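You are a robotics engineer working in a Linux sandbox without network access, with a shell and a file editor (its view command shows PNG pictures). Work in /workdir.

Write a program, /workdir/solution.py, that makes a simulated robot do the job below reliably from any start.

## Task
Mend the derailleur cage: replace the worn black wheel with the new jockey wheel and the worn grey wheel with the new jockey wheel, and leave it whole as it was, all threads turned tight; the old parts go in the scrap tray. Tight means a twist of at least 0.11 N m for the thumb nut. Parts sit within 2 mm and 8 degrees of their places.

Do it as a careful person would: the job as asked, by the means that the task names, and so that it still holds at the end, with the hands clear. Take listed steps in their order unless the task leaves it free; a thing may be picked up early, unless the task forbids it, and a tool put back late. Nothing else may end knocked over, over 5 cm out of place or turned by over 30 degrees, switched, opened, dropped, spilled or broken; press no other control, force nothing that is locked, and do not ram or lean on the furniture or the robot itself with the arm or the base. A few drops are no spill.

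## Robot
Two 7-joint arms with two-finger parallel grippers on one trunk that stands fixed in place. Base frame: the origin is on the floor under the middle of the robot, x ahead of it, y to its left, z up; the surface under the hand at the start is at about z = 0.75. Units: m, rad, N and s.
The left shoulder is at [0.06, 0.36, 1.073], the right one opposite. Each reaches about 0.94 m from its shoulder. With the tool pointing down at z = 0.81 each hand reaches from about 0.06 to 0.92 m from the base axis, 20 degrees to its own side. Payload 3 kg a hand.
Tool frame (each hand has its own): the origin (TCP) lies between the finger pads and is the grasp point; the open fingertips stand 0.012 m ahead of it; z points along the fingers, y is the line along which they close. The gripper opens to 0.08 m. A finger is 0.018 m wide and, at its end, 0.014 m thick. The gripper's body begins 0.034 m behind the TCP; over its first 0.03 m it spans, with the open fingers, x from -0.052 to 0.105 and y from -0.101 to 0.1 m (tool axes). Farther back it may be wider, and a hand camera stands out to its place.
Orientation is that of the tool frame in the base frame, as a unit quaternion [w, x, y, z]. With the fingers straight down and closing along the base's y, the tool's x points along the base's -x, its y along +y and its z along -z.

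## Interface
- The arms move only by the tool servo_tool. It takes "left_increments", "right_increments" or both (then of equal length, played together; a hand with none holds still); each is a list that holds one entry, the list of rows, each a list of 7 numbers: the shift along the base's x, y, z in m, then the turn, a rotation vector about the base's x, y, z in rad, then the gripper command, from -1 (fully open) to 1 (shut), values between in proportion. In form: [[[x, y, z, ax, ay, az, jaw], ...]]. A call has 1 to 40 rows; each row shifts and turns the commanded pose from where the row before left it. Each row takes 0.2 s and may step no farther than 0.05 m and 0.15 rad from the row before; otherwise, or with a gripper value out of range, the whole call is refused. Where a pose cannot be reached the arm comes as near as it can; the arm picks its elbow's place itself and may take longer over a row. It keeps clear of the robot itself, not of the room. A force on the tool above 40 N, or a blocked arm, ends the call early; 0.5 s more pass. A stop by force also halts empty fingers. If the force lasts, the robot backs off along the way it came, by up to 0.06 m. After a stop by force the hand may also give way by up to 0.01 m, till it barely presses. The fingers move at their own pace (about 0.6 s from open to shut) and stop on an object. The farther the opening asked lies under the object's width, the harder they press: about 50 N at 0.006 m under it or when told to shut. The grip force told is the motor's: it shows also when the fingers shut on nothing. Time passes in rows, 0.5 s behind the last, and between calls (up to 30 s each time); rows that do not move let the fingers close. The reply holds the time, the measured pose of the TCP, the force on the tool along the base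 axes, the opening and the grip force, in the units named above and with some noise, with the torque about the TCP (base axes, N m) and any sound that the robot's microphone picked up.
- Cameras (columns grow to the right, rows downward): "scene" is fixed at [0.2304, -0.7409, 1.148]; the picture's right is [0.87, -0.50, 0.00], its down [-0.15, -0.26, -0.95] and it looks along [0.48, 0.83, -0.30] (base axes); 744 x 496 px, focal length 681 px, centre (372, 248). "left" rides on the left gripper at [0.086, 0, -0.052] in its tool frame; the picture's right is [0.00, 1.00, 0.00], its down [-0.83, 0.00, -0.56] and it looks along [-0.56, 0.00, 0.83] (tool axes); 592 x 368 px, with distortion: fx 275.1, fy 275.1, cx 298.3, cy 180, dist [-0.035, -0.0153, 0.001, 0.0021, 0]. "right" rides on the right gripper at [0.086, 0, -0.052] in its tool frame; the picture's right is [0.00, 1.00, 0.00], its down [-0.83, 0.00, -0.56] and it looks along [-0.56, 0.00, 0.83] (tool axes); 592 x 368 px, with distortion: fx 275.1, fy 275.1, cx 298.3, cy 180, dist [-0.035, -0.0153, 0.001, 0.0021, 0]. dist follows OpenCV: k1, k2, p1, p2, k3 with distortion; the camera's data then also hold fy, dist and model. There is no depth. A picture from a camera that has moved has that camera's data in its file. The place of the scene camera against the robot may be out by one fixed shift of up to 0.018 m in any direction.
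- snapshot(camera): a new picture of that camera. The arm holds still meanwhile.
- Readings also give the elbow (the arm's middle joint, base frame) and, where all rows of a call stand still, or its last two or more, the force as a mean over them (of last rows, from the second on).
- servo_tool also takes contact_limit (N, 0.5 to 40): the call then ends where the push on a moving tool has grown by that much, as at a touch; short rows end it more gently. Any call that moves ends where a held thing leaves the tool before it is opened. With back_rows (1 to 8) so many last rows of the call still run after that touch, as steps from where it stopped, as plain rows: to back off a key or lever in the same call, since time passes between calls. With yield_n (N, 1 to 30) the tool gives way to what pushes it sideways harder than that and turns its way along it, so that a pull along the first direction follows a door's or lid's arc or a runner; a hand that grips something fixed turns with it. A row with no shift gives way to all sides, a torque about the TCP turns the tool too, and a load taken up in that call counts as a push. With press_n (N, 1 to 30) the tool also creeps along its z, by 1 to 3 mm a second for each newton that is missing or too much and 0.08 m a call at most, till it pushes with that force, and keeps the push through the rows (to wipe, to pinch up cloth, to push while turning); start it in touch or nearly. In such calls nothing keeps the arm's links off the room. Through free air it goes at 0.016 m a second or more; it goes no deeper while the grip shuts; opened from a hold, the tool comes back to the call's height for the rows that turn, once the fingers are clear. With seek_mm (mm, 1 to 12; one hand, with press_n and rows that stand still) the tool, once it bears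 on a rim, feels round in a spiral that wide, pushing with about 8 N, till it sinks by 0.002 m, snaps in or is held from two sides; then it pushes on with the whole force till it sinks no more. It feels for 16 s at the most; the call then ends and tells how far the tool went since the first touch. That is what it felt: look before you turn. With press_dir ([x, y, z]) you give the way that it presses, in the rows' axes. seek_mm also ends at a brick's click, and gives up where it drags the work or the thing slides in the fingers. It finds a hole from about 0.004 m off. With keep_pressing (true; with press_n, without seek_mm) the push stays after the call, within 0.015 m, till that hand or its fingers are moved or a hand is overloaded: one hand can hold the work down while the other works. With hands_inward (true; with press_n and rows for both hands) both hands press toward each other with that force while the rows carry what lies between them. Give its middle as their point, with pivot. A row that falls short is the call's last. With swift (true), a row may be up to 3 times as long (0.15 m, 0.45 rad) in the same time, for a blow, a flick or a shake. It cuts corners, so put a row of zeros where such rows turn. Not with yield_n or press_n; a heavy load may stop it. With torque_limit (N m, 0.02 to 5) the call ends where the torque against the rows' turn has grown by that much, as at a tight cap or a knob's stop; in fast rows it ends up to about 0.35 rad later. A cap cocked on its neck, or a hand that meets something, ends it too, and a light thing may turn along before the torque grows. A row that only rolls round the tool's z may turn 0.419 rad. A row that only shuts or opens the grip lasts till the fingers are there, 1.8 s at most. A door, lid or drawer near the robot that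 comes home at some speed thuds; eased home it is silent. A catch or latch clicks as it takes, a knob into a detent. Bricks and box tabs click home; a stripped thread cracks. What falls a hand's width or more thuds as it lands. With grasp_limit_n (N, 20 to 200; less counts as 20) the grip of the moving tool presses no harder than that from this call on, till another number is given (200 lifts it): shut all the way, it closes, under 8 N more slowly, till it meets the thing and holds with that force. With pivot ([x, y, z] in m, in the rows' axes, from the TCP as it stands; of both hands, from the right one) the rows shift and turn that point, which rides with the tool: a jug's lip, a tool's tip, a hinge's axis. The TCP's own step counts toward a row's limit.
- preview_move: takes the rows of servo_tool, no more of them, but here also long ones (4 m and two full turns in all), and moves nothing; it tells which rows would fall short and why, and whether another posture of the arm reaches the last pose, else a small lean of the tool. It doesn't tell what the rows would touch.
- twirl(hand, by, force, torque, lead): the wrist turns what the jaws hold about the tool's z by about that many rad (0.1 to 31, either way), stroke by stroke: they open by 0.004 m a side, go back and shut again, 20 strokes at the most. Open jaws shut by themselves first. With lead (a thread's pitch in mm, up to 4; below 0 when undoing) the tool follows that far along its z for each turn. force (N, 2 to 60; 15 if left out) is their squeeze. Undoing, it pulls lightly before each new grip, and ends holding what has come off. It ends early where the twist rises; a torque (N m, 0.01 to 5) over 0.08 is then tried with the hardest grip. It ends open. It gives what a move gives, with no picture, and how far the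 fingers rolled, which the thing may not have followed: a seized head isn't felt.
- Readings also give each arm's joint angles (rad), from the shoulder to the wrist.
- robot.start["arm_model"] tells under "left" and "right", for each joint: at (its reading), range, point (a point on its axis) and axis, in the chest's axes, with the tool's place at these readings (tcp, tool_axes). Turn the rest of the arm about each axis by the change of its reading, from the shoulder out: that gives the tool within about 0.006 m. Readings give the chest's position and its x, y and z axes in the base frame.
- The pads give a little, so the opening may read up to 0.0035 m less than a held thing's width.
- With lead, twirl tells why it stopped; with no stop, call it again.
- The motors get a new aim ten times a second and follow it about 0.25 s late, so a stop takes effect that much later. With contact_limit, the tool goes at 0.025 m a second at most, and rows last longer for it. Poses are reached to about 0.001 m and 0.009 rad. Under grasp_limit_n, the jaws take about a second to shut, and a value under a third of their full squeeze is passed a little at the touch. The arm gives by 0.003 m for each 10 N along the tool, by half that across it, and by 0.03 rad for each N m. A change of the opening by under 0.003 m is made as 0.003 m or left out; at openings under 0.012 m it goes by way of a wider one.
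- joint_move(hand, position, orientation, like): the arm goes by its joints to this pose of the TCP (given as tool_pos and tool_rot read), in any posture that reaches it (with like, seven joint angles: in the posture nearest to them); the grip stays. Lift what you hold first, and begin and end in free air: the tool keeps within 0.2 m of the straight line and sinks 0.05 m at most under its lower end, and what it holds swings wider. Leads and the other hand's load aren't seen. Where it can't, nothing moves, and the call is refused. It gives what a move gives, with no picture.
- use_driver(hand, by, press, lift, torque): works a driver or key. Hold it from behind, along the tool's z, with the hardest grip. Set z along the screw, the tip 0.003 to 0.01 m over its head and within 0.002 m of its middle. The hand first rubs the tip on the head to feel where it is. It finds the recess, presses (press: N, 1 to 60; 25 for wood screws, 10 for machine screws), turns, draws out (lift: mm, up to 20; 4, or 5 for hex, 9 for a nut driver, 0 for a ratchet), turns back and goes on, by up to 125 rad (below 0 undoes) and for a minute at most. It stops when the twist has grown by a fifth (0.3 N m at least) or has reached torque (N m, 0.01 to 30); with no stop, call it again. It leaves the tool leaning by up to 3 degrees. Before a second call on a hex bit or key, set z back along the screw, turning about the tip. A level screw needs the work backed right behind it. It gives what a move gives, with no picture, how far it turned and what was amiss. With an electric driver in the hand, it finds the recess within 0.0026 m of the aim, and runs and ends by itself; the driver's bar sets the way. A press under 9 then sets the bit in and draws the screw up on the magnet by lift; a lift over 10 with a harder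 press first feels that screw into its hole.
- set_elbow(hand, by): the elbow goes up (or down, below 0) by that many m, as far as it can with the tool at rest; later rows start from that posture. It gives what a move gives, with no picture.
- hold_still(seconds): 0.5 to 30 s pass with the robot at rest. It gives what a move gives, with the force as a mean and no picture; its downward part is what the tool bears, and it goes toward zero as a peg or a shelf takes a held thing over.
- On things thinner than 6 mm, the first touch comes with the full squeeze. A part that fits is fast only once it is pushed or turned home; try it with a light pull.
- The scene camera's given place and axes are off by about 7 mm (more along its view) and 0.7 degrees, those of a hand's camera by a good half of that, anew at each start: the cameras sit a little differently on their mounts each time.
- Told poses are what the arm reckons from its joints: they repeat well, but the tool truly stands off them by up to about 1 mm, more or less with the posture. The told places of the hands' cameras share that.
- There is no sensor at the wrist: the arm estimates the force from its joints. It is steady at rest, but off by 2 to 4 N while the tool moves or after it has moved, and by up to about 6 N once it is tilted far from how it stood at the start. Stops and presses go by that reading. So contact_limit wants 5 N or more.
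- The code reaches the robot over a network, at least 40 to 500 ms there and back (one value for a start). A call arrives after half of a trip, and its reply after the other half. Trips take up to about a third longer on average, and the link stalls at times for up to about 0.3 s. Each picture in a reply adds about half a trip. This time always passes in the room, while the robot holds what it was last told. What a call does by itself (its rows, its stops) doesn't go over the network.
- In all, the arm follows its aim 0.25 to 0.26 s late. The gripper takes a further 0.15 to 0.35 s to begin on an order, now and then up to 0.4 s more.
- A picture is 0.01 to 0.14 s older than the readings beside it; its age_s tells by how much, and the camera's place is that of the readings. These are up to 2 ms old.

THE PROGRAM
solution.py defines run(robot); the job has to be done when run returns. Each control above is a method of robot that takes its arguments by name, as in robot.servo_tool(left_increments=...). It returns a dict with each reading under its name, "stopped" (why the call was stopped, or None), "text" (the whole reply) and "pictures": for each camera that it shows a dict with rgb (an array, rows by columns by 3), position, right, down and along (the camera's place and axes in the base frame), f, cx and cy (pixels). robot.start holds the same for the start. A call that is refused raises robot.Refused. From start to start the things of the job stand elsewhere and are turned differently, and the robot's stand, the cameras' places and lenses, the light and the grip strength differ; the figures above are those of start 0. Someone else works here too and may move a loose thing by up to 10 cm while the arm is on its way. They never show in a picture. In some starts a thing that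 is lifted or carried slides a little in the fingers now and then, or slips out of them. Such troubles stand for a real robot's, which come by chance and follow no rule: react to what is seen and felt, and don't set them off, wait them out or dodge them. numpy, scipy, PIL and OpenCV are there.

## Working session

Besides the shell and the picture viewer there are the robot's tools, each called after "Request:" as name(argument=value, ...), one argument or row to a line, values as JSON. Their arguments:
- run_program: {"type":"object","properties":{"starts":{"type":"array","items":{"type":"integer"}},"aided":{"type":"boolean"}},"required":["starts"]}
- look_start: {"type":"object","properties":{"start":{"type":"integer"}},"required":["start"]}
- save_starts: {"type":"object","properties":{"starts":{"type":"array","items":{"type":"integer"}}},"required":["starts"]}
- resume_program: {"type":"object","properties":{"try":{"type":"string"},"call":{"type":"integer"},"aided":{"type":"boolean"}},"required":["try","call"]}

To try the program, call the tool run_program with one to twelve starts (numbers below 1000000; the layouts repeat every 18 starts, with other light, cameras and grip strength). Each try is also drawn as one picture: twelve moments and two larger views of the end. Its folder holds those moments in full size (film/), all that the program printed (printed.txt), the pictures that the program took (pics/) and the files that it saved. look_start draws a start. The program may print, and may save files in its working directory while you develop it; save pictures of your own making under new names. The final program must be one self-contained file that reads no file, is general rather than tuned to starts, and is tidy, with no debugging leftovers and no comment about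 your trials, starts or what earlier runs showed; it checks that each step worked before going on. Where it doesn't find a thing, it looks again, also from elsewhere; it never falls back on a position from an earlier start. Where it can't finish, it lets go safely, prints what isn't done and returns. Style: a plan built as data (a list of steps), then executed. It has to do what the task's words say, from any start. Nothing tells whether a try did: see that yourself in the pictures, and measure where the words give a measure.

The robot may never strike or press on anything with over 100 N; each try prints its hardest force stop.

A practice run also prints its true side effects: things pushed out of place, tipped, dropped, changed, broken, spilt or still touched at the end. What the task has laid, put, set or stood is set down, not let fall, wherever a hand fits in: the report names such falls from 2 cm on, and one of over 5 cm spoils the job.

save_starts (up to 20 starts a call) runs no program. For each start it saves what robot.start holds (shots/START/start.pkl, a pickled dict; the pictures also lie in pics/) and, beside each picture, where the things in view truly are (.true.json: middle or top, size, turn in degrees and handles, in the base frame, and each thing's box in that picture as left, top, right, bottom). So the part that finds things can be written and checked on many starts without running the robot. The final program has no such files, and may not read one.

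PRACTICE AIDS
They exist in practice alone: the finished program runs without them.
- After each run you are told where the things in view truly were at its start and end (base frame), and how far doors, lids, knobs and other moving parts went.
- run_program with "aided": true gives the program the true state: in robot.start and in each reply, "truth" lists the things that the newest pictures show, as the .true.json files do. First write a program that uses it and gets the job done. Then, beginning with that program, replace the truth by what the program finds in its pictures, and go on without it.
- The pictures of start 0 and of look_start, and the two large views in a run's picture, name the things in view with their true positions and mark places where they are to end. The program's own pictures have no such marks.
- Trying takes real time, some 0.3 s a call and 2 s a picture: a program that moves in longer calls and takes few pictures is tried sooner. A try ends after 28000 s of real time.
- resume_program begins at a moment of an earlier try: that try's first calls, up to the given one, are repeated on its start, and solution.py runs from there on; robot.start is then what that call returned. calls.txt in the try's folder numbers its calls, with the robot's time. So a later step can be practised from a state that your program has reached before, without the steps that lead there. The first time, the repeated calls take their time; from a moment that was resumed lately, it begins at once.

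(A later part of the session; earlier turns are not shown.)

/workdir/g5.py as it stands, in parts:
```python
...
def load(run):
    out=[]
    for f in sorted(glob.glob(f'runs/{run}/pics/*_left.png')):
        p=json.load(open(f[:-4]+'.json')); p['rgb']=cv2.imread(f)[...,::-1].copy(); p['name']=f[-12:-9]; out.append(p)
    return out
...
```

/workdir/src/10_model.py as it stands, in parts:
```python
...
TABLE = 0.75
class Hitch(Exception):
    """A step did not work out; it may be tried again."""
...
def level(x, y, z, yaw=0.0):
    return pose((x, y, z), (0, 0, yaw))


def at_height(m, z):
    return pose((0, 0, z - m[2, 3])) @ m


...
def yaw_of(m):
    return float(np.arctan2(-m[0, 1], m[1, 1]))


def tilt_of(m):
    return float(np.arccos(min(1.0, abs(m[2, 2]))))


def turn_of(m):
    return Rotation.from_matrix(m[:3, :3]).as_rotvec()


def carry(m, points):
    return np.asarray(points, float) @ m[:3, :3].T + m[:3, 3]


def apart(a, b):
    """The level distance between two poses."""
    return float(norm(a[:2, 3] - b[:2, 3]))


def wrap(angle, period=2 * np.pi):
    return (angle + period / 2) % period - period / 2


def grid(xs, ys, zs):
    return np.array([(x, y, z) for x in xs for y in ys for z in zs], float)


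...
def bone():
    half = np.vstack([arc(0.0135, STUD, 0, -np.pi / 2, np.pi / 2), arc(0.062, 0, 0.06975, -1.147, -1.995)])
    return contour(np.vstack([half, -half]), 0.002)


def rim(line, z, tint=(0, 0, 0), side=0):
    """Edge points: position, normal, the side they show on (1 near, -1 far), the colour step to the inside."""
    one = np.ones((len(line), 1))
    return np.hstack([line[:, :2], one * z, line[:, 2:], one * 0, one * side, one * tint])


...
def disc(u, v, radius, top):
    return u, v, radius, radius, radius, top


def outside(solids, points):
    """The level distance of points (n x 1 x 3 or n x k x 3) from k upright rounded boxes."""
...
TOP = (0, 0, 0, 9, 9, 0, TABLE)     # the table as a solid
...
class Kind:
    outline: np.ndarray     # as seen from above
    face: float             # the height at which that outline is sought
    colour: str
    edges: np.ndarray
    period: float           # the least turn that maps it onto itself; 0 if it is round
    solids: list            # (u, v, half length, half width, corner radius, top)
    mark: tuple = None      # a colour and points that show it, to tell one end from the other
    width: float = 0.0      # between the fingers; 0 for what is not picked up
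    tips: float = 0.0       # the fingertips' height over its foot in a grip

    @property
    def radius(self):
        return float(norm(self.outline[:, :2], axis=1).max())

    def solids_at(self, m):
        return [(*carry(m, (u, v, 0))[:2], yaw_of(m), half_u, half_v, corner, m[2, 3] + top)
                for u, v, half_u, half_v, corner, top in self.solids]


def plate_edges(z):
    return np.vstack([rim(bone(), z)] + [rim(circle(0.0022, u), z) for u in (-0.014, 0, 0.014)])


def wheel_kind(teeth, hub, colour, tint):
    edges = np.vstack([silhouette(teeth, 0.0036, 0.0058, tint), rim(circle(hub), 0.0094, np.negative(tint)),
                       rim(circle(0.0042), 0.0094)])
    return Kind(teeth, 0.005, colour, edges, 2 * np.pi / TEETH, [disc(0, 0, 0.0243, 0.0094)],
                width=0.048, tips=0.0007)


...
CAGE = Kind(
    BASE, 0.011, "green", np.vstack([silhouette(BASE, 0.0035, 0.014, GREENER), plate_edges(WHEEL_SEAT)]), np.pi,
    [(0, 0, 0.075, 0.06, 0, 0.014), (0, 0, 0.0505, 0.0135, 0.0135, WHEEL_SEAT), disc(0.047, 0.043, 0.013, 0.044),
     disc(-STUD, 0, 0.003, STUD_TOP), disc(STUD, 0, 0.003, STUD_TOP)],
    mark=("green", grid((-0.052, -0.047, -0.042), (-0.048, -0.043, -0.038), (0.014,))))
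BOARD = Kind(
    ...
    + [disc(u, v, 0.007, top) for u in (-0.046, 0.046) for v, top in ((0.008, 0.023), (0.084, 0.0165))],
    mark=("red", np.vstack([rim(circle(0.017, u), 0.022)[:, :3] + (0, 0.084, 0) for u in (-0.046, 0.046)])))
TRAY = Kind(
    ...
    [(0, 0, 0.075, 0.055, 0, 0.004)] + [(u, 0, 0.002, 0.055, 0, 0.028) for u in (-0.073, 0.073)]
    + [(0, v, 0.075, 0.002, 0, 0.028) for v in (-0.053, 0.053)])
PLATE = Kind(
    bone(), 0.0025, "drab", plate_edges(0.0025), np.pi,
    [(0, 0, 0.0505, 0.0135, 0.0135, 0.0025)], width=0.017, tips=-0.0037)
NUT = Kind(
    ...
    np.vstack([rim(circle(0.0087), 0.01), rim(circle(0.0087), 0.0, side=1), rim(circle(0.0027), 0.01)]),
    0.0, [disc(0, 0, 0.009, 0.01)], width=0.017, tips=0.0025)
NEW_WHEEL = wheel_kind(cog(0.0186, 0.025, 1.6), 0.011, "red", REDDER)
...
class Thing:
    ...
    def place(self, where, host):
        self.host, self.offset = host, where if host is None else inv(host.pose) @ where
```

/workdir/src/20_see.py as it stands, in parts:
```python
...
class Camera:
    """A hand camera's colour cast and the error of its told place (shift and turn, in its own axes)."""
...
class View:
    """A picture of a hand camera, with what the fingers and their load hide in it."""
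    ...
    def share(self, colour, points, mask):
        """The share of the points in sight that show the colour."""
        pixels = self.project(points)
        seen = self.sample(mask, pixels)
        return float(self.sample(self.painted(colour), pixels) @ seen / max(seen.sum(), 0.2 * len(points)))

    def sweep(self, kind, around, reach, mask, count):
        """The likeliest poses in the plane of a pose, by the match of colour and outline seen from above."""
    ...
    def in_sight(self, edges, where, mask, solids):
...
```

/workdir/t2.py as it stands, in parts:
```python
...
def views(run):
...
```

View /workdir/tmp/m.png

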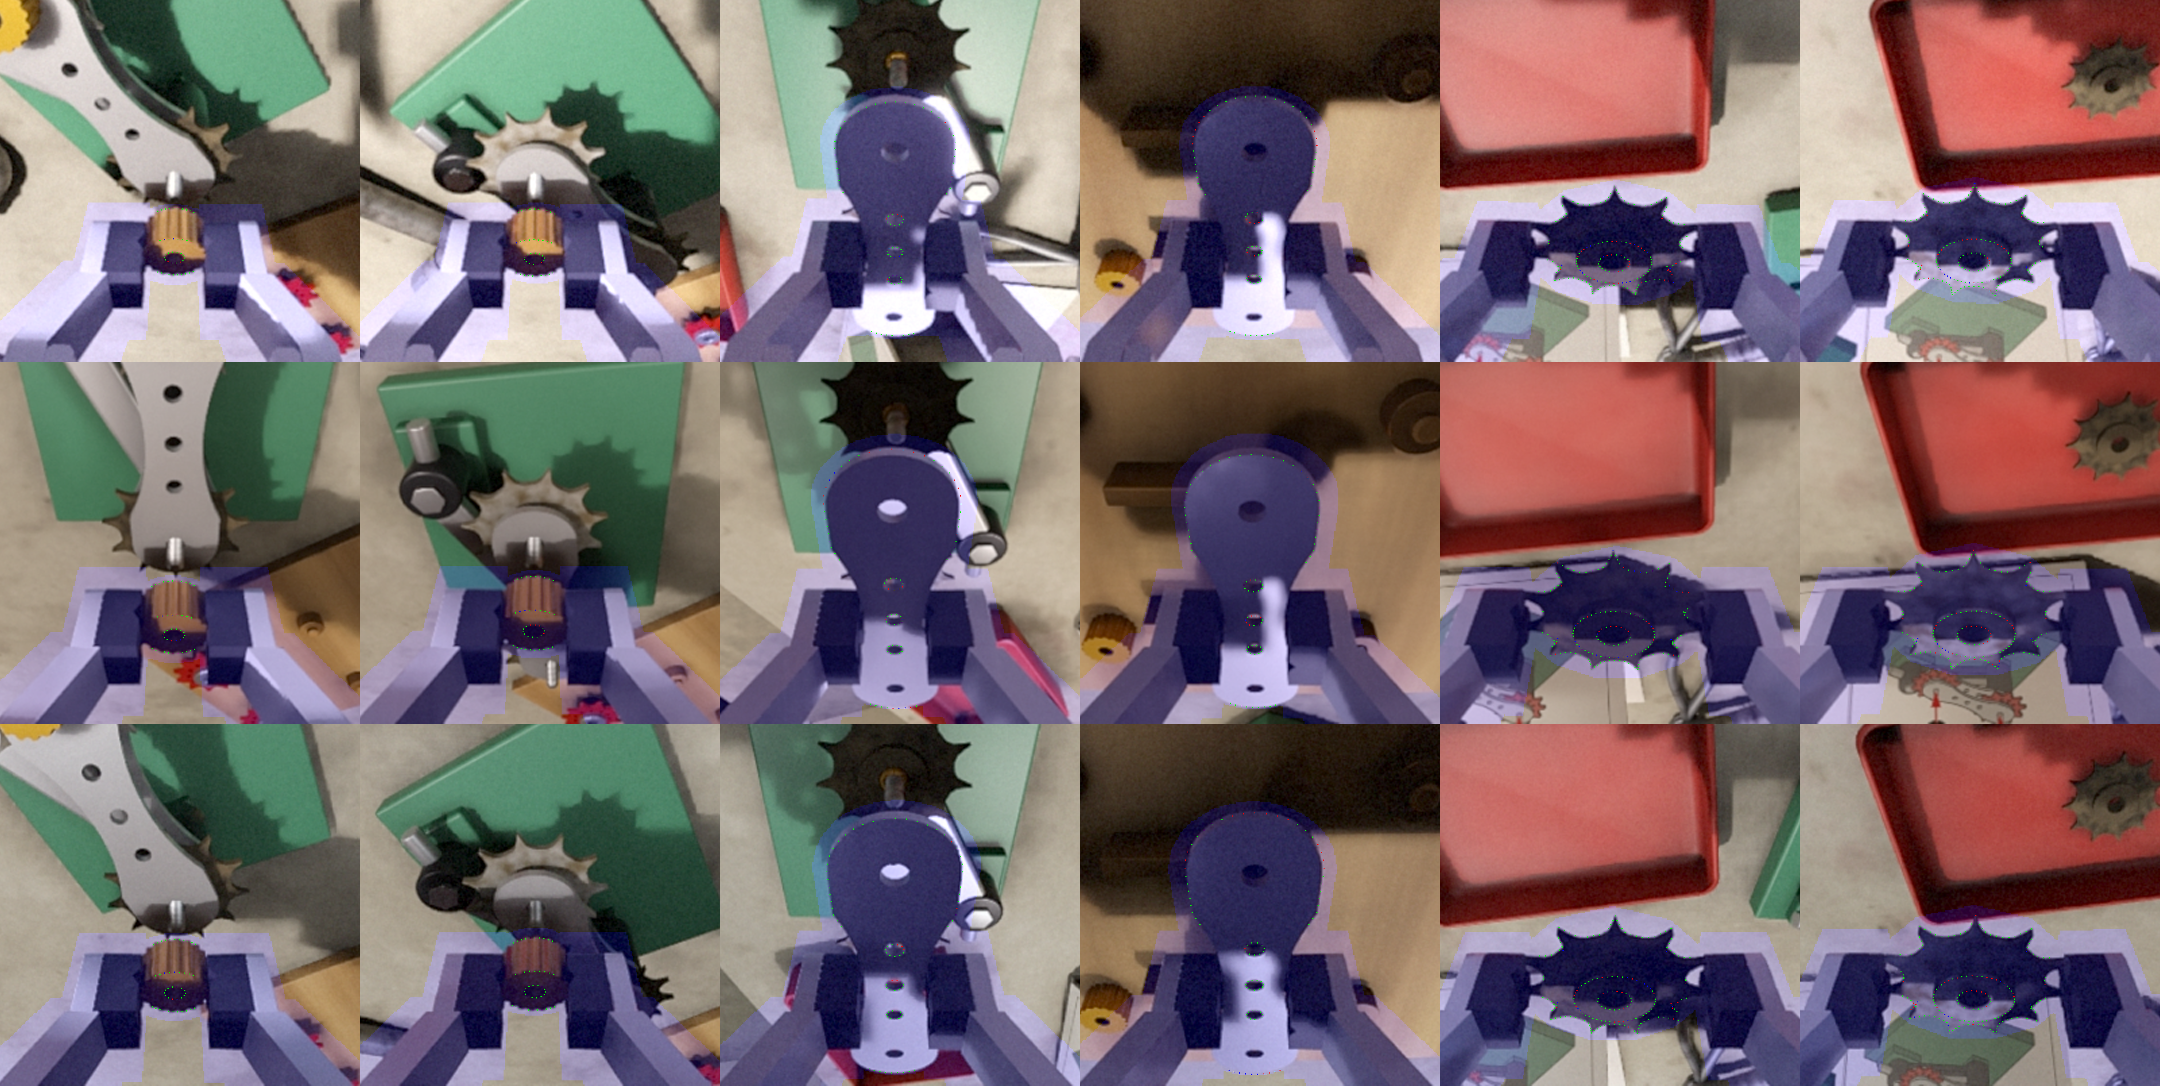

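```bash
cd /workdir; sed -n 8,110p runs/006_start10/solution.py; tail -22 runs/006_start10/log.txt | cut -c1-420
```

```text
    x=X(robot)
    which={0.4233:0,0.4744:4,0.516:10,0.4988:14,0.5564:3,0.5143:15}
    S=which[min(which,key=lambda k:abs(k-x.p[0]))]
    def j7(): return x.r['left_joint angles'][6]
    def roll(a): x.rows(roll_rows(a,x.jaw),tag='roll')
    def stopped():
        if x.r['stopped']: x.sync()
    nuts=[np.array(t['centre']) for t in x.T('thumb nut')]
    b=x.T('jockey wheel board')[0]; bc=np.array(b['centre']); by=np.radians(b['yaw'])
    B=lambda u,v,z: np.array([*(bc[:2]+Rz(by)[:2,:2]@[u,v]),z])
    pl=x.T('cage plate')[0]; pc=np.array(pl['centre']); py=np.radians(pl['yaw'])
    rp=np.array(robot.start['right_tool_pos']); d=np.array([0.35,-0.45,1.1])-rp
    robot.servo_tool(right_increments=[[[*map(float,d/12),0,0,0,-1]]*12])
    op=jaw_of(0.027)
    def undo(n):
        x.move([n[0],n[1],0.87],DOWN,w=0.03)
        roll(-3.0-j7())
        x.move([n[0],n[1],0.8312],step=0.01,still=2)
        for i in range(9):
            x.rows([[0]*6+[1]]+roll_rows(4.8,1)+[[0]*6+[1]],tag='turn',grasp_limit_n=200)
            if i<8: x.rows([[0]*6+[op]]+roll_rows(-4.8,op)+[[0,0,0.0006,0,0,0,op]],tag='back')
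        x.snap(); x.tell('thumb nut','rear derailleur')
    def trials(name,offs,up):
        home=x.pos(); cmd=x.p.copy(); R=x.R.copy()
        print('HOME',home)
        for o in offs:
            x.move(x.p+[0,0,up+0.004-(x.p[2]-cmd[2])],step=0.004,tag='up')
            d=R@np.array([o[0],o[1],0])*1e-3; RR=Rz(np.radians(o[2]))@R
            x.move(home+d+[0,0,up],RR,still=1,tag='over')
            print('TRY',name,o,'actual off',np.round(R.T@(x.pos()-home)*1e3,1))
            x.move(home+d+[0,0,-0.003],contact_limit=6,step=0.003,tag='down'); stopped()
            print('   got',np.round(R.T@(x.pos()-home)*1e3,1))
            if x.pos()[2]-home[2]>0.0015:
                x.rows([[0]*6+[1]]*3,press_n=6,seek_mm=4,tag='seek'); x.sync()
                print('   seek got',np.round(R.T@(x.pos()-home)*1e3,1))
            x.snap(); x.tell(name,'rear derailleur')
            if x.pos()[2]-home[2]<0.0015: home[:2]=x.pos()[:2]
        return home
    def tq():
        x.call('hold_still',seconds=0.6)
    if S==3:
        rng=np.random.default_rng(0)
        for i in range(6):
            t=pc+[*rng.uniform(-.05,.05,2),0.06]; R=yawR(rng.uniform(-1,1))
            x.move(t+[0,0,0.02],R); x.move(t,step=0.01,still=1); print('A plain',np.round((x.pos()-t)*1e3,1))
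            for j in range(2):
                e=x.pos()-t; x.rows([[*(-e),0,0,0,x.jaw],[0]*6+[x.jaw]]); print('A corr',np.round((x.pos()-t)*1e3,1))
            x.move(x.p+[0,0,-0.008],step=0.003,contact_limit=6); print('A down',np.round((x.pos()-t)*1e3,1))
            x.move(t+[0.02,0.02,0.02]); x.move(t,step=0.01)
            pts=[np.array([np.cos(2.4*k),np.sin(2.4*k),0])*r for k,r in enumerate([.004,.0035,.003,.0024,.0018,.0012,.0007,0,0])]
            x.rows([[*(b-a),0,0,0,x.jaw] for a,b in zip([np.zeros(3)]+pts,pts)]); print('B dither',np.round((x.pos()-t)*1e3,1))
            x.move(x.p+[0,0,-0.008],step=0.003,contact_limit=6); print('B down',np.round((x.pos()-t)*1e3,1))
            x.move(t+[0.02,0.02,0.02]); x.move(t,step=0.01)
            for j in range(3):
                e=x.pos()-t if j else np.zeros(3); s=np.array([0.003,0.003,0.005])
                x.rows([[*(s-e),0,0,0,x.jaw],[0]*6+[x.jaw],[-s[0],-s[1],0,0,0,0,x.jaw],[0,0,-s[2],0,0,0,x.jaw],[0]*6+[x.jaw]]); print('C loop',np.round((x.pos()-t)*1e3,1))
            x.move(x.p+[0,0,-0.008],step=0.003,contact_limit=6); print('C down',np.round((x.pos()-t)*1e3,1))
        # lean test
        for t,lean in [((0.912,0.196,0.85),0.6),((0.86,0.15,0.85),0.35),((0.83,0.2,0.82),0.0)]:
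            az=np.arctan2(t[1]-.36,t[0]-.06)
            x.move([0.7,0.2,0.9],yawR(az)); roll(-1.5); roll(-1.64); x.move(t,Rz(az)@Ry(-lean)@yawR(-np.pi),still=2); print(x.r['text']); x.snap(); x.snap('scene')
            x.move([0.7,0.2,0.9],yawR(az-np.pi)); roll(3.14)
    elif S in(0,4,15):
        undo(nuts[0])
        x.rows([[0]*6+[op]]+roll_rows(-1.0,op)+[[0]*6+[1]]*2,tag='regrip')
        trials('thumb nut',[(0,0,0),(0.8,0,0),(0,1.3,0),(-1.8,0,0),(0,-2.5,0)] if S!=15 else [(0,0,0)],0.007)
        x.move(x.p+[0,0,-0.0005]); x.move(w=0.027); x.snap(); x.tell('thumb nut'); roll(1.5-j7())
        z0=x.p[2]
        for i in range(12):
            x.rows([[0]*6+[1],[0,0,-0.0006,0,0,0,1]]+roll_rows(-4.5,1)+[[0]*6+[1]],tag='on',torque_limit=0.06 if S!=15 else 0.1,grasp_limit_n=20)
            st=x.r['stopped']
            if st: x.sync()
            x.snap(); x.tell('thumb nut','rear derailleur')
            x.move(w=0.027); roll(1.5-j7())
            if st and i>5: break
        for t in ([0.13,0.2,0.3] if S==0 else [0.15] if S==4 else []):
            x.call('twirl',hand='left',by=3,lead=0.8,torque=t,force=20); x.sync(); x.jaw=op; x.snap(); x.tell('thumb nut','rear derailleur')
        x.move(x.p,w=0.027); roll(0.5-j7())
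        tq(); x.move(w=0,grasp_limit_n=200,still=2); tq()
        for t in ([0.1,0.15,0.2,0.25,0.3,0.4,0.6] if S!=0 else []):
            x.rows([[0,0,0,0,0,-0.02,1]]*30,torque_limit=t,tag=f'tight {t}'); stopped(); tq(); x.snap(); x.tell('thumb nut','rear derailleur')
            x.move(w=0.027); tq(); x.move(w=0,still=1); tq()
        for i in range(14):
            x.rows([[0,0,0,0,0,0.015,1],[0]*6+[1],[0]*6+[1]],tag='loosen'); 
        x.snap(); x.tell('thumb nut','rear derailleur')
    else:
        for k,n in enumerate(nuts):
            undo(n)
            x.move(x.p+[0,0,0.025],step=0.005); roll(0.3-j7())
            p=B(-0.05+0.1*k,-0.1,0.80)
            x.move([p[0],p[1],0.85],DOWN); x.move([p[0],p[1],0.78],step=0.02)
            x.move([p[0],p[1],0.76],contact_limit=5,step=0.002); x.sync(); x.move(w=0.035); x.move(x.p+[0,0,0.03]); x.snap(); x.tell('thumb nut'); x.move(x.p+[0,0,0.06])
        R=yawR(perp_yaw(py,-0.5))
        x.move([pc[0],pc[1],0.85],R,w=0.03); x.snap(); pc=np.array(x.T('cage plate')[0]['centre'])
        x.move([pc[0],pc[1],0.8235],step=0.01); x.move(w=0,still=2)
        trials('cage plate',[(0,0,0),(0.8,0,0),(0,1.3,0),(0,0,1.5),(-1.8,0,0),(0,-2,1)],0.014)
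        x.move(x.p+[0,0,0.04],step=0.005)
        p=B(0,-0.052,0.86); R2=yawR(perp_yaw(by,perp_yaw(py,-0.5)))
        x.move(p,R2); x.snap(); x.move([p[0],p[1],0.785])
        x.move([p[0],p[1],0.765],contact_limit=5,step=0.002); x.sync(); x.move(w=0.035); x.move(x.p+[0,0,0.03]); x.snap(); x.tell('cage plate'); x.move(x.p+[0,0,0.06])
        x.move([pc[0],pc[1],0.87],R,w=0.065); x.snap()
        w=np.array(x.T('worn black wheel')[0]['centre'])
        x.move([w[0],w[1],0.85]); x.move([w[0],w[1],0.8175],step=0.01); x.move(w=0,still=2)
   TRUTH worn black wheel [0.629, 0.129, 0.81] -97.0 0 [0.806, 0.815]
   TRUTH rear derailleur [0.625, 0.093, 0.789] -96.0 0 [0.75, 0.827]
up rt 824 t 290.5 p [0.6291, 0.1296, 0.8461] err [0.4 0.3 0.6] rerr [0. 0. 0.] F [-0.4, 1.2, 0.8] T [-0.01, -0.03, 0.11] w 0.0468 49.5 j7 -1.124 None []
over rt 826 t 291.6 p [0.6292, 0.1328, 0.8431] err [0.2 0.3 0.7] rerr [ 0.003 -0.    -0.   ] F [0.8, 0.7, 1.3] T [0.04, 0.14, 0.1] w 0.0468 49.2 j7 -1.127 None []
TRY worn black wheel (3.2, 0, 0) actual off [  3.5   0.1 -24.7]
down rt 829 t 292.9 p [0.6296, 0.1326, 0.8393] err [ 0.6  0.1 23.9] rerr [ 0.003 -0.    -0.   ] F [-0.2, 0.1, 1.7] T [0.08, 0.08, 0.05] w 0.0468 49.3 j7 -1.126 stopped in row 4 (left hand): the force on the tool changed by as much as was asked; the commanded pose now lies on the row's line, as far along as the tool got ["stopped in row 4 (left hand): the force on the tool changed by as much as was asked; the commande
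   got [  3.4   0.6 -20.9]
seek rt 840 t 297.2 p [0.6281, 0.1311, 0.8272] err [ -1.5  -1.5 -12.1] rerr [-0.002 -0.004 -0.   ] F [0.7, -0.3, 3.2] T [0.3, 0.31, 0.11] w 0.0468 48.7 j7 -1.115 stopped in row 3 (left hand): it sank and bears again, or is held from two sides; the commanded pose is now the measured one ['the left tool went since the first touch: [-0.0016, -0.0013, -0.0121]', 'stopped in row 3 (left hand): it sank and bears again, or 
   seek got [ 1.7 -0.8 -8.8]
   TRUTH worn black wheel [0.628, 0.131, 0.82] -97.0 2 [0.814, 0.826]
   TRUTH rear derailleur [0.625, 0.093, 0.789] -96.0 0 [0.75, 0.827]
move rt 843 t 298.4 p [0.6281, 0.1311, 0.8271] err [ 0.   0.  -0.1] rerr [0. 0. 0.] F [1.2, -0.5, 2.0] T [0.28, 0.32, 0.11] w 0.0598 0.0 j7 -1.115 None []
move rt 845 t 299.4 p [0.6283, 0.131, 0.8866] err [ 0.2 -0.1 -0.6] rerr [0. 0. 0.] F [1.2, 0.7, 0.0] T [0.03, 0.26, 0.08] w 0.0598 0.1 j7 -1.148 None []
move rt 849 t 302.6 p [0.6517, 0.4261, 0.8703] err [0.7 0.1 0.3] rerr [ 0.    -0.006 -0.002] F [2.0, 1.2, 1.4] T [-0.08, 0.16, 0.14] w 0.0598 0.1 j7 -0.134 None []
move rt 851 t 304.0 p [0.6515, 0.4265, 0.8097] err [ 0.5  0.5 -0.3] rerr [ 0.002 -0.002 -0.004] F [0.6, 1.4, 1.3] T [-0.13, 0.07, 0.07] w 0.0598 0.0 j7 -0.141 None []
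move rt 853 t 305.6 p [0.6517, 0.4262, 0.7781] err [0.7 0.2 0.1] rerr [ 0.002 -0.004 -0.004] F [1.3, 1.4, 2.4] T [0.13, 0.18, 0.05] w 0.0598 0.0 j7 -0.143 None []
move rt 858 t 307.2 p [0.6517, 0.4262, 0.7784] err [0.7 0.2 0.4] rerr [ 0.002 -0.004 -0.004] F [1.4, 1.2, 2.4] T [0.14, 0.21, 0.07] w 0.0479 49.2 j7 -0.143 None []
move rt 862 t 309.2 p [0.6519, 0.426, 0.7982] err [0.9 0.  0.2] rerr [ 0.002 -0.004 -0.004] F [1.3, 0.9, -0.5] T [-0.18, 0.19, 0.02] w 0.0479 49.0 j7 -0.141 None []
move rt 865 t 310.4 p [0.6515, 0.426, 0.8575] err [ 0.5  0.  -0.5] rerr [ 0.002 -0.002 -0.004] F [2.9, 0.5, 1.4] T [-0.11, 0.48, 0.23] w 0.0479 48.3 j7 -0.134 None []
move rt 873 t 313.7 p [0.6262, 0.0927, 0.8696] err [ 1.2 -0.3 -0.4] rerr [-0.002 -0.004 -0.   ] F [0.3, 1.8, -0.2] T [-0.13, 0.07, 0.13] w 0.0479 49.1 j7 -1.066 None []
   TRUTH new jockey wheel [0.626, 0.093, 0.863] 177.0 0 [0.858, 0.868]
   TRUTH new jockey wheel [0.657, 0.333, 0.771] -87.0 0 [0.767, 0.776]
```

```bash
cd /workdir; for s in 0 10 15; do echo == $s; grep "^M" runs/007_start$s/log.txt | cut -c1-300; done; grep "^twirl" runs/007_start0/log.txt | cut -c1-600
```

```text
== 0
M start (-77.0, [0.661, 0.195, 0.823], -77.0, [0.669, 0.159, 0.789])
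M undone (72.0, [0.661, 0.195, 0.823], -77.0, [0.669, 0.159, 0.789])
M twirl 0.15 (-73.0, [0.661, 0.195, 0.823], -77.0, [0.669, 0.159, 0.789]) the twist at the wrist rose to the torque asked for ['fingers rolled: 2.705', 'strokes: 3', 'stopped: the twist at the wrist rose to the torque asked for']
M -0.02 200 T 0.18 0.27 0.08 diff 0.19 dj -0.012 -0.009 50.0 0.0159 (-74.0, [0.661, 0.195, 0.823], -77.0, [0.669, 0.159, 0.789])
M -0.04 200 T 0.11 0.22 0.11 diff 0.11 dj -0.03 -0.003 50.1 0.0159 (-76.0, [0.661, 0.195, 0.823], -77.0, [0.669, 0.159, 0.789])
M -0.06 200 T 0.17 0.34 0.08 diff 0.26 dj -0.05 -0.009 50.1 0.0159 (-79.0, [0.661, 0.195, 0.823], -77.0, [0.669, 0.159, 0.789])
M -0.08 200 T 0.12 0.24 -0.01 diff 0.25 dj -0.065 -0.009 50.2 0.0159 (-82.0, [0.661, 0.195, 0.823], -77.0, [0.669, 0.159, 0.789])
M -0.1 200 T 0.15 0.34 0.09 diff 0.25 dj -0.083 -0.009 50.1 0.0159 (-87.0, [0.661, 0.195, 0.823], -77.0, [0.669, 0.159, 0.789])
M -0.15 200 T 0.34 0.4 0.13 diff 0.27 dj -0.134 -0.004 50.4 0.0162 (-93.0, [0.661, 0.195, 0.823], -77.0, [0.669, 0.159, 0.789])
M -0.2 200 T 0.33 0.11 -0.02 diff 0.13 dj -0.178 -0.004 50.2 0.0167 (-94.0, [0.661, 0.195, 0.823], -77.0, [0.669, 0.159, 0.789])
M -0.3 200 T 0.03 -0.06 0.07 diff -0.13 dj -0.269 0.0 50.4 0.0165 (-94.0, [0.661, 0.195, 0.823], -77.0, [0.669, 0.159, 0.789])
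M -0.5 200 T -0.01 0.25 0.08 diff 0.17 dj -0.443 -0.009 49.2 0.0167 (-95.0, [0.661, 0.195, 0.823], -77.0, [0.669, 0.159, 0.789])
== 10
M start (-96.0, [0.621, 0.056, 0.823], -96.0, [0.625, 0.093, 0.789])
M undone (57.0, [0.621, 0.056, 0.823], -96.0, [0.625, 0.093, 0.789])
M twirl 0.2 (-96.0, [0.621, 0.056, 0.823], -96.0, [0.625, 0.093, 0.789]) the twist at the wrist rose to the torque asked for ['fingers rolled: 2.688', 'strokes: 3', 'stopped: the twist at the wrist rose to the torque asked for']
M -0.02 200 T 0.15 0.12 -0.01 diff 0.13 dj -0.012 -0.009 49.2 0.016 (-97.0, [0.621, 0.056, 0.823], -96.0, [0.625, 0.093, 0.789])
M -0.04 200 T 0.08 0.26 0.1 diff 0.16 dj -0.034 -0.007 49.1 0.016 (-99.0, [0.621, 0.056, 0.823], -96.0, [0.625, 0.093, 0.789])
M -0.06 200 T 0.25 0.47 0.15 diff 0.32 dj -0.053 -0.007 49.2 0.016 (-102.0, [0.621, 0.056, 0.823], -96.0, [0.625, 0.093, 0.789])
M -0.08 200 T 0.32 0.27 -0.06 diff 0.33 dj -0.068 -0.009 49.3 0.016 (-106.0, [0.621, 0.056, 0.823], -96.0, [0.625, 0.093, 0.789])
M -0.1 200 T 0.14 0.49 0.16 diff 0.33 dj -0.087 -0.009 48.6 0.016 (-111.0, [0.621, 0.056, 0.823], -96.0, [0.625, 0.093, 0.789])
M -0.15 200 T 0.42 0.24 0.14 diff 0.1 dj -0.132 -0.007 49.3 0.0166 (-112.0, [0.621, 0.056, 0.823], -96.0, [0.625, 0.093, 0.789])
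M -0.2 200 T 0.14 0.12 0.01 diff 0.11 dj -0.174 -0.004 48.9 0.0169 (-112.0, [0.621, 0.056, 0.823], -96.0, [0.625, 0.093, 0.789])
M -0.3 200 T 0.02 -0.06 0.09 diff -0.15 dj -0.275 0.008 49.1 0.016 (-112.0, [0.621, 0.056, 0.823], -96.0, [0.625, 0.093, 0.789])
M -0.5 200 T -0.03 0.32 0.23 diff 0.09 dj -0.461 0.0 48.5 0.0169 (-113.0, [0.621, 0.056, 0.823], -96.0, [0.625, 0.093, 0.789])
== 15
M start (-137.0, [0.633, 0.156, 0.823], -137.0, [0.66, 0.181, 0.789])
M 0.02 200 T 0.01 0.07 0.01 diff 0.06 dj 0.017 0.0 44.3 0.0166 (-137.0, [0.633, 0.156, 0.823], -137.0, [0.66, 0.181, 0.789])
M 0.04 200 T 0.17 -0.02 -0.1 diff 0.08 dj 0.039 -0.002 44.0 0.0163 (-137.0, [0.633, 0.156, 0.823], -137.0, [0.66, 0.181, 0.789])
M 0.06 200 T 0.04 0.0 -0.08 diff 0.08 dj 0.049 0.002 44.1 0.0161 (-137.0, [0.633, 0.156, 0.823], -137.0, [0.66, 0.181, 0.789])
M 0.1 200 T 0.13 -0.2 -0.05 diff -0.15 dj 0.084 0.0 44.3 0.0158 (-137.0, [0.633, 0.156, 0.823], -137.0, [0.66, 0.181, 0.789])
M 0.1 200 T -0.01 -0.05 0.05 diff -0.1 dj 0.086 0.0 43.5 0.0158 (-133.0, [0.633, 0.156, 0.823], -137.0, [0.66, 0.181, 0.789])
M 0.1 200 T 0.05 0.02 0.09 diff -0.07 dj 0.089 0.0 44.1 0.0158 (-127.0, [0.633, 0.156, 0.823], -137.0, [0.66, 0.181, 0.789])
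M undone (45.0, [0.633, 0.156, 0.823], -137.0, [0.66, 0.181, 0.789])
M twirl 0.13 (-132.0, [0.633, 0.156, 0.823], -137.0, [0.66, 0.181, 0.789]) the twist at the wrist rose to the torque asked for ['fingers rolled: 2.967', 'strokes: 3', 'stopped: the twist at the wrist rose to the torque asked for']
M twirl 0.16 (-133.0, [0.633, 0.156, 0.823], -137.0, [0.66, 0.181, 0.789]) the twist at the wrist rose to the torque asked for ['fingers rolled: 0.035', 'strokes: 2', 'stopped: the twist at the wrist rose to the torque asked for']
M twirl 0.2 (-134.0, [0.633, 0.156, 0.823], -137.0, [0.66, 0.181, 0.789]) None ['fingers rolled: 2.007', 'strokes: 3']
M twirl 0.25 (-135.0, [0.633, 0.156, 0.823], -137.0, [0.66, 0.181, 0.789]) None ['fingers rolled: 2.007', 'strokes: 4']
M twirl 0.3 (-137.0, [0.633, 0.156, 0.823], -137.0, [0.66, 0.181, 0.789]) None ['fingers rolled: 2.007', 'strokes: 3']
M twirl 0.4 (-137.0, [0.633, 0.156, 0.823], -137.0, [0.66, 0.181, 0.789]) None ['fingers rolled: 2.007', 'strokes: 3']
M twirl 0.6 (-137.0, [0.633, 0.156, 0.823], -137.0, [0.66, 0.181, 0.789]) None ['fingers rolled: 2.007', 'strokes: 2']
M 0.02 200 T 0.03 0.04 0.06 diff -0.02 dj 0.018 0.0 43.8 0.0168 (-137.0, [0.633, 0.155, 0.823], -137.0, [0.66, 0.181, 0.789])
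M 0.04 200 T 0.02 -0.02 -0.03 diff 0.01 dj 0.036 0.002 44.0 0.0168 (-137.0, [0.633, 0.155, 0.823], -137.0, [0.66, 0.181, 0.789])
M 0.06 200 T -0.06 -0.12 -0.11 diff -0.01 dj 0.049 0.0 44.2 0.0168 (-137.0, [0.633, 0.155, 0.823], -137.0, [0.66, 0.181, 0.789])
M 0.1 200 T -0.03 0.15 0.01 diff 0.14 dj 0.085 0.0 43.9 0.0163 (-137.0, [0.633, 0.155, 0.823], -137.0, [0.66, 0.181, 0.789])
M 0.1 200 T 0.13 -0.11 -0.05 diff -0.06 dj 0.089 0.0 43.5 0.0158 (-137.0, [0.633, 0.155, 0.823], -137.0, [0.66, 0.18, 0.789])
M 0.1 200 T -0.05 -0.24 -0.15 diff -0.09 dj 0.085 0.0 44.0 0.0158 (-133.0, [0.633, 0.155, 0.823], -137.0, [0.66, 0.18, 0.789])
twirl{'hand': 'left', 'by': 8, 'lead': 0.8, 'torque': 0.15, 'force': 20} rt 78 t 32.5 p [0.6604, 0.1951, 0.8322] err [-0.6  0.1  0.7] rerr [ 0.004  0.005 -1.766] F [0.1, -0.9, 0.3] T [0.03, -0.04, 0.06] w 0.0262 0.0 j7 -1.208 the twist at the wrist rose to the torque asked for ['fingers rolled: 2.705', 'strokes: 3', 'stopped: the twist at the wrist rose to the torque asked for']
```

```bash
cd /workdir; cat > src/30_hand.py <<'E'
# ---------------------------------------------------------------- moving a hand

DOWN = np.diag([-1.0, 1.0, -1.0, 1.0])      # the tool pointing down, closing along y
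TIP = 0.012                                 # the fingertips ahead of the TCP
TWIST = (-3.1, 1.7)                         # how far the wrist rolls, from the camera on the shoulder's side
STRETCH = 0.70                              # the wrist's reach from the shoulder
TRAVEL, HIGH = TABLE + 0.12, TABLE + 0.35   # TCP heights that clear the work, and all else on the table
BODY = grid(np.linspace(-0.052, 0.105, 9), np.linspace(-0.1, 0.1, 11), (-0.034,))


class Link:
    """The robot with its newest readings."""

    def __init__(self, robot):
        self.robot, self.reading = robot, robot.start

    def call(self, control, **arguments):
        """Runs a control and tells why it stopped early, if it did."""
        try:
            self.reading = getattr(self.robot, control)(**arguments)
        except self.robot.Refused as refusal:
            raise Hitch(f"the robot refused a move: {refusal}")
        return self.reading["stopped"]


class Hand:
    def __init__(self, link, side):
        start = link.reading
        self.link, self.side, self.sign = link, side, 1 if side == "left" else -1
        self.shoulder = start["chest position"] + np.dot(start["arm_model"][side]["point"][0], start["chest axes"])
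        self.camera = Camera(start["pictures"][side])
        self.opening, self.load = 0.08, None

    def read(self, what):
        return self.link.reading[f"{self.side}_{what}"]

    @property
    def pose(self):
        return pose(self.read("tool_pos"), Rotation.from_quat(np.roll(self.read("tool_rot"), -1)).as_rotvec())

    def view(self, picture=None):
        picture = picture or self.link.robot.snapshot(camera=self.side)["pictures"][self.side]
        return View(picture, self.camera, self.pose, self.read("gripper_width"), self.load)

    # what the arm can reach

    def bearing(self, tool):
        return float(np.arctan2(*(tool[:3, 3] - self.shoulder)[1::-1]))

    def twist(self, tool):
        middle = np.mean(TWIST)
        return wrap(self.sign * (yaw_of(tool) - self.bearing(tool)) - middle) + middle

    def heading(self, tool):
        return self.bearing(tool) + self.sign * self.twist(tool)

    def stretch(self, tool):
        flange, along = tool[:3, 3] - 0.207 * tool[:3, 2] - self.shoulder, tool[:3, 2]
        outward = flange - along * (flange @ along)
        return float(norm(flange - 0.088 * outward / norm(outward)))

    def upright(self, x, y, z, twist=0.0):
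        """The pose with the fingers down at a point, or as near to it as the arm reaches with ease."""
        way = np.array([x, y]) - self.shoulder[:2]
        tool = level(*(self.shoulder[:2] + way * min(1.0, (STRETCH + 0.05) / norm(way))), z)
        return tool @ level(0, 0, 0, self.bearing(tool) + self.sign * twist) @ DOWN

    def home(self):
        return self.upright(0.35, self.sign * 0.45, HIGH)

    # moves

    def play(self, rows, **options):
        """Plays rows of a shift, a turn and an opening; tells why they stopped early, if they did."""
        rows = [[float(value) for value in (*row[:6], 1 - row[6] / 0.04)] for row in rows]
        for first in range(0, len(rows), 40):
            stopped = self.link.call("servo_tool", **{f"{self.side}_increments": [rows[first:first + 40]]}, **options)
            if self.load and self.read("gripper_width") < 0.004:
                lost = self.let_go()
                lost.place(level(*lost.pose[:2, 3], TABLE, yaw_of(lost.pose)), None)
                raise Hitch(f"the {lost.name} has left the fingers")
            if stopped:
                return stopped

    def path(self, poses, step=0.035):
        """Rows from where the tool stands through these poses, with the wrist inside its range."""
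        rows, start = [], self.pose
        for end in poses:
            shift, spin = end[:3, 3] - start[:3, 3], self.heading(end) - self.heading(start)
            tip = turn_of(inv(level(0, 0, 0, spin) @ start) @ end)
            count = int(max(norm(shift) / step, (abs(spin) + norm(tip)) / 0.135)) + 1
            turned = [level(0, 0, 0, spin * t) @ start @ pose(turn=tip * t) for t in np.linspace(0, 1, count + 1)]
            rows += [(*shift / count, *turn_of(b @ inv(a)), self.opening) for a, b in zip(turned, turned[1:])]
            start = end
        return rows

    def glide(self, *poses):
        stopped = self.play(self.path(poses) + [self.rest()])
        if stopped or norm((self.pose - poses[-1])[:3, 3]) > 0.015:
            raise Hitch(f"the {self.side} hand did not arrive: {stopped or 'it fell short'}")

    def settle(self, target):
        """Takes out what the last move left over."""
        for _ in range(3):
            if apart(self.pose, target) < 0.0004 and abs((self.pose - target)[2, 3]) < 0.0007:
                break
            self.glide(target)

    def feel(self, rise, step=0.002):
        """Goes straight up or down, but stops at a touch; tells whether it got there."""
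        goal = self.pose[2, 3] + rise
        while True:
            left = goal - self.pose[2, 3]
            count = int(abs(left) / step) + 1
            if not self.play([(0, 0, left / count, 0, 0, 0, self.opening)] * count, contact_limit=7):
                return True
            if abs(goal - self.pose[2, 3]) < 0.002:
                return True
            if abs(left) - abs(goal - self.pose[2, 3]) < 0.002:
                return False

    def seek(self):
        """Feels round for a hole or stud under the load; tells whether it sank."""
        return bool(self.play([self.rest()] * 3, press_n=6, seek_mm=4, press_dir=[0, 0, -1]))

    def rest(self, rise=0.0):
        return 0, 0, rise, 0, 0, 0, self.opening

    def roll(self, angle):
        """Rows that roll the upright tool anticlockwise, as seen from above."""
        count = int(abs(angle) / 0.4) + 1
        return [(*np.zeros(3), *-self.pose[:3, 2] * angle / count, self.opening)] * count

    def open(self, opening):
        self.opening = opening
        self.play([self.rest()])

    def shut(self, thing, force=200):
        self.opening = 0.0
        self.play([self.rest()], grasp_limit_n=force)
        if abs(self.read("gripper_width") - thing.kind.width + 0.0005) > 0.003:
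            raise Hitch(f"the fingers did not close on the {thing.name}")

    def take_up(self, thing):
        """Notes a thing as held: the fingers centre it between them."""
        thing.place(thing.pose, self)
        across = carry(thing.offset, rim(thing.kind.outline, thing.kind.face)[:, :3])[:, 1]
        thing.offset[1, 3] -= (across.max() + across.min()) / 2
        self.load = thing

    def let_go(self):
        thing, self.load = self.load, None
        thing.place(thing.pose, None)
        return thing

    def hull(self, tool, opening):
        """Points on the fingers and on the gripper's body."""
        sides = opening / 2 + np.array([0, 0.007, 0.014])
        return carry(tool, np.vstack([grid((-0.009, 0, 0.009), np.r_[sides, -sides], (TIP,)), BODY]))


E
cat > src/25_scene.py <<'E'
# ---------------------------------------------------------------- keeping track of the things

FLAT = (0.005, 0.005, 0, 0, 0, 0.1)         # spreads for a fit
FREE = (0.005, 0.005, 0.004, 0.05, 0.05, 0.1)
HELD = (0.003, 0.0005, 0.002, 0.03, 0.15, 0.05)
LENS = (0.004, 0.004, 0.004, 0.007, 0.007, 0.007)


class Scene:
    """The things of the job and where they are believed to lie."""

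    def __init__(self, things):
        self.things = {thing.name: thing for thing in things}

    def __getitem__(self, name):
        return self.things[name]

    def resting(self):
        return [thing for thing in self.things.values() if thing.known and not thing.held]

    def solids(self, but):
        return np.array([TOP] + [solid for thing in self.resting() if thing is not but
                                 for solid in thing.kind.solids_at(thing.pose)])

    def ground(self, thing, where):
        """The height of the highest top under a part at a pose."""
        solids = self.solids(but=thing)
        return solids[(outside(solids, carry(where, thing.kind.sole)[:, None]) < 0).any(axis=0), 6].max()

    def sight(self, view, thing, where):
        """The edges that a view would show of a thing at a pose. The cage counts as one with its parts."""
        if thing.held:
            return view.in_sight(thing.kind.edges, where, view.past_fingers, np.array([TOP]))
        riders = {thing: np.eye(4)} | {part: part.offset for part in self.things.values() if part.host is thing}
        poses = {other: other.pose for other in self.resting()} | {part: where @ m for part, m in riders.items()}
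        seen = []
        for part in riders if thing.kind is CAGE else [thing]:
            solids = [TOP] + [solid for other, m in poses.items() if other is not part or part.kind is CAGE
                              for solid in other.kind.solids_at(m)]
            edges, m = view.in_sight(part.kind.edges, poses[part], view.clear, np.array(solids)), riders[part]
            seen.append(np.c_[carry(m, edges[:, :3]), edges[:, 3:6] @ m[:3, :3].T, edges[:, 6:]])
        return np.vstack(seen)

    def measure(self, thing, views, guess, spread):
        """Fits a thing from a guess, first roughly and then closely; with a spread for it, the camera too."""
        for reaches in ((12, 6), (4, 3, 2, 2)):
            sights = [(view, edges) for view in views if len(edges := self.sight(view, thing, guess)) >= 12]
            if not sights:
                return Fit(guess, np.zeros(6), 0.0, 0.0)
            found = fit(sights, guess, spread, reaches)
            guess = found.pose
            views[0].camera.error += found.camera
        return found

    def credit(self, thing, views, found):
        """How well a fit is borne out; 0 if it is too weak, or the colour is wrong."""
        kind = thing.kind
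        tinted = max(view.share(kind.colour, carry(found.pose, kind.skin), view.clear) for view in views)
        return found.agreement * (found.agreement >= kind.sure and found.firmness >= 8 and tinted >= 0.3)

    def likeliest(self, thing, views, guesses):
        fits = [self.measure(thing, views, guess, FREE if thing.kind.width else FLAT) for guess in guesses]
        credits = [self.credit(thing, views, found) for found in fits]
        return fits[np.argmax(credits)].pose if any(credits) else None

    def strays(self, thing, views, reach):
        """Guesses at a thing that has left its place: a part may lie on anything that is flat enough."""
        kind, believed = thing.kind, thing.pose
        middle, heights = level(*believed[:2, 3], 0, yaw_of(believed)), {believed[2, 3]}
        if kind.width:
            heights |= {round(top, 3) for *_, half_v, _, top in self.solids(but=thing) if half_v > 0.01}
        return [guess for view in views for z in heights
                for guess in view.sweep(kind, at_height(middle, z), reach, view.clear, 3)
                if z == believed[2, 3] or abs(self.ground(thing, guess) - z) < 0.002]

    def find(self, thing, views, reach=0.0):
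        """Brings a thing's pose up to date, if the views show it at its place or within reach of it."""
        believed, last = thing.pose, views[-1]
        found = self.likeliest(thing, views, [believed] + last.sweep(thing.kind, believed, 0.008, last.clear, 2))
        if found is None and reach:
            found = self.likeliest(thing, views, self.strays(thing, views, reach))
        if found is None:
            return False
        if thing.kind.width and tilt_of(found) < 0.12:
            found = level(*found[:3, 3], yaw_of(found))
            for z in (believed[2, 3], self.ground(thing, found)):
                if abs(found[2, 3] - z) < 0.002:
                    found = self.measure(thing, views, at_height(found, z), FLAT).pose
                    break
        thing.place(found, thing.host)
        return True

    def orient(self, thing, views):
        """Tells one end of a thing from the other."""
        colour, points = thing.kind.mark
        ends = [thing.pose, thing.pose @ level(0, 0, 0, np.pi)]
        thing.place(max(ends, key=lambda m: sum(view.share(colour, carry(m, points), view.clear) for view in views)), None)

    def check_hold(self, hand, view):
        """Notes how the load lies in the fingers, if the view shows that it has slid."""
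        thing, believed = hand.load, hand.load.pose
        pivot = level(*believed[:3, 3], yaw_of(view.tool))
        tipped = [pivot @ pose(turn=(0, angle, 0)) @ inv(pivot) @ believed for angle in np.linspace(-0.3, 0.3, 7)]
        guesses = [guess for m in tipped for guess in view.sweep(thing.kind, m, 0.008, view.past_fingers, 1)]
        best = self.measure(thing, [view], believed, HELD)
        other = max([best] + [self.measure(thing, [view], guess, HELD) for guess in guesses], key=lambda f: f.agreement)
        if other.agreement > best.agreement + 0.15:
            best = other
        moved = inv(believed) @ best.pose
        if best.agreement >= thing.kind.sure and (norm(moved[:3, 3]) > 0.002 or tilt_of(moved) > 0.05):
            thing.place(best.pose, hand)


E
python - <<'E'
p='/workdir/src/10_model.py'; s=open(p).read()
s=s.replace('''    mark: tuple = None ''','''    sure: float             # the share of its edges that a picture must bear out
    mark: tuple = None ''')
s=s.replace('''    def solids_at(self, m):''','''    @property
    def sole(self):
        """Points under its rim and half way in."""
        points = rim(self.outline[::3], 0)[:, :3]
        return np.vstack([points, points / 2])

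    @property
    def skin(self):
        """Points that show its colour."""
        return rim(self.outline * 0.75, self.face)[:, :3]

    def solids_at(self, m):''')
s=s.replace('''[disc(0, 0, 0.0243, 0.0094)],
                width''','''[disc(0, 0, 0.0243, 0.0094)],
                sure=0.5, width''')
s=s.replace('''    mark=("green"''','''    sure=0.55, mark=("green"''').replace('''    mark=("red"''','''    sure=0.65,
    mark=("red"''').replace('''for v in (-0.053, 0.053)])''','''for v in (-0.053, 0.053)], sure=0.55)''')
s=s.replace('''0.0025)], width=0.017''','''0.0025)], sure=0.65, width=0.017''').replace('''0.01)], width=0.017''','''0.01)], sure=0.7, width=0.017''')
s=s.replace('''    bone(), 0.0025, "drab", plate_edges(0.0025), np.pi,''','''    bone(), 0.0025, "drab", np.vstack([plate_edges(0.0025), rim(bone(), 0.0, side=1)]), np.pi,''')
open(p,'w').write(s)
E
sed -n '/^def wheel_kind/,$p' src/10_model.py
```

```text
def wheel_kind(teeth, hub, colour, tint):
    edges = np.vstack([silhouette(teeth, 0.0036, 0.0058, tint), rim(circle(hub), 0.0094, np.negative(tint)),
                       rim(circle(0.0042), 0.0094)])
    return Kind(teeth, 0.005, colour, edges, 2 * np.pi / TEETH, [disc(0, 0, 0.0243, 0.0094)],
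                sure=0.5, width=0.048, tips=0.0007)


BASE, SLAB, RIM = rectangle(0.15, 0.12, 0.001), rectangle(0.2, 0.25, 0.001), rectangle(0.15, 0.11, 0.009)
CAGE = Kind(
    BASE, 0.011, "green", np.vstack([silhouette(BASE, 0.0035, 0.014, GREENER), plate_edges(WHEEL_SEAT)]), np.pi,
    [(0, 0, 0.075, 0.06, 0, 0.014), (0, 0, 0.0505, 0.0135, 0.0135, WHEEL_SEAT), disc(0.047, 0.043, 0.013, 0.044),
     disc(-STUD, 0, 0.003, STUD_TOP), disc(STUD, 0, 0.003, STUD_TOP)],
    sure=0.55, mark=("green", grid((-0.052, -0.047, -0.042), (-0.048, -0.043, -0.038), (0.014,))))
BOARD = Kind(
    SLAB, 0.006, "wood", silhouette(SLAB, 0.0, 0.009, WARMER), np.pi,
    [(0, 0, 0.1, 0.125, 0, 0.009)] + [(u, -0.052, 0.0025, 0.015, 0, 0.021) for u in (-0.0265, 0.0265)]
    + [disc(u, v, 0.007, top) for u in (-0.046, 0.046) for v, top in ((0.008, 0.023), (0.084, 0.0165))],
    sure=0.65,
    mark=("red", np.vstack([rim(circle(0.017, u), 0.022)[:, :3] + (0, 0.084, 0) for u in (-0.046, 0.046)])))
TRAY = Kind(
    RIM, 0.016, "red", silhouette(RIM, 0.001, 0.028, REDDER), np.pi,
    [(0, 0, 0.075, 0.055, 0, 0.004)] + [(u, 0, 0.002, 0.055, 0, 0.028) for u in (-0.073, 0.073)]
    + [(0, v, 0.075, 0.002, 0, 0.028) for v in (-0.053, 0.053)], sure=0.55)
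PLATE = Kind(
    bone(), 0.0025, "drab", np.vstack([plate_edges(0.0025), rim(bone(), 0.0, side=1)]), np.pi,
    [(0, 0, 0.0505, 0.0135, 0.0135, 0.0025)], sure=0.65, width=0.017, tips=-0.0037)
NUT = Kind(
    circle(0.0087), 0.01, "brass",
    np.vstack([rim(circle(0.0087), 0.01), rim(circle(0.0087), 0.0, side=1), rim(circle(0.0027), 0.01)]),
    0.0, [disc(0, 0, 0.009, 0.01)], sure=0.7, width=0.017, tips=0.0025)
NEW_WHEEL = wheel_kind(cog(0.0186, 0.025, 1.6), 0.011, "red", REDDER)
WORN_WHEEL = wheel_kind(cog(0.0183, 0.0244, 3.7), 0.0102, "drab", (0, 0, 0))


class Thing:
    """What is believed of a thing. Its pose is kept against its host: what it lies on, or a hand."""

    def __init__(self, name, kind, host=None, offset=None):
        self.name, self.kind, self.host, self.offset = name, kind, host, offset

    @property
    def pose(self):
        return self.offset if self.host is None else self.host.pose @ self.offset

    @property
    def known(self):
        return self.offset is not None and (not isinstance(self.host, Thing) or self.host.known)

    @property
    def held(self):
        return self.host is not None and not isinstance(self.host, Thing)

    def place(self, where, host):
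        self.host, self.offset = host, where if host is None else inv(host.pose) @ where
```

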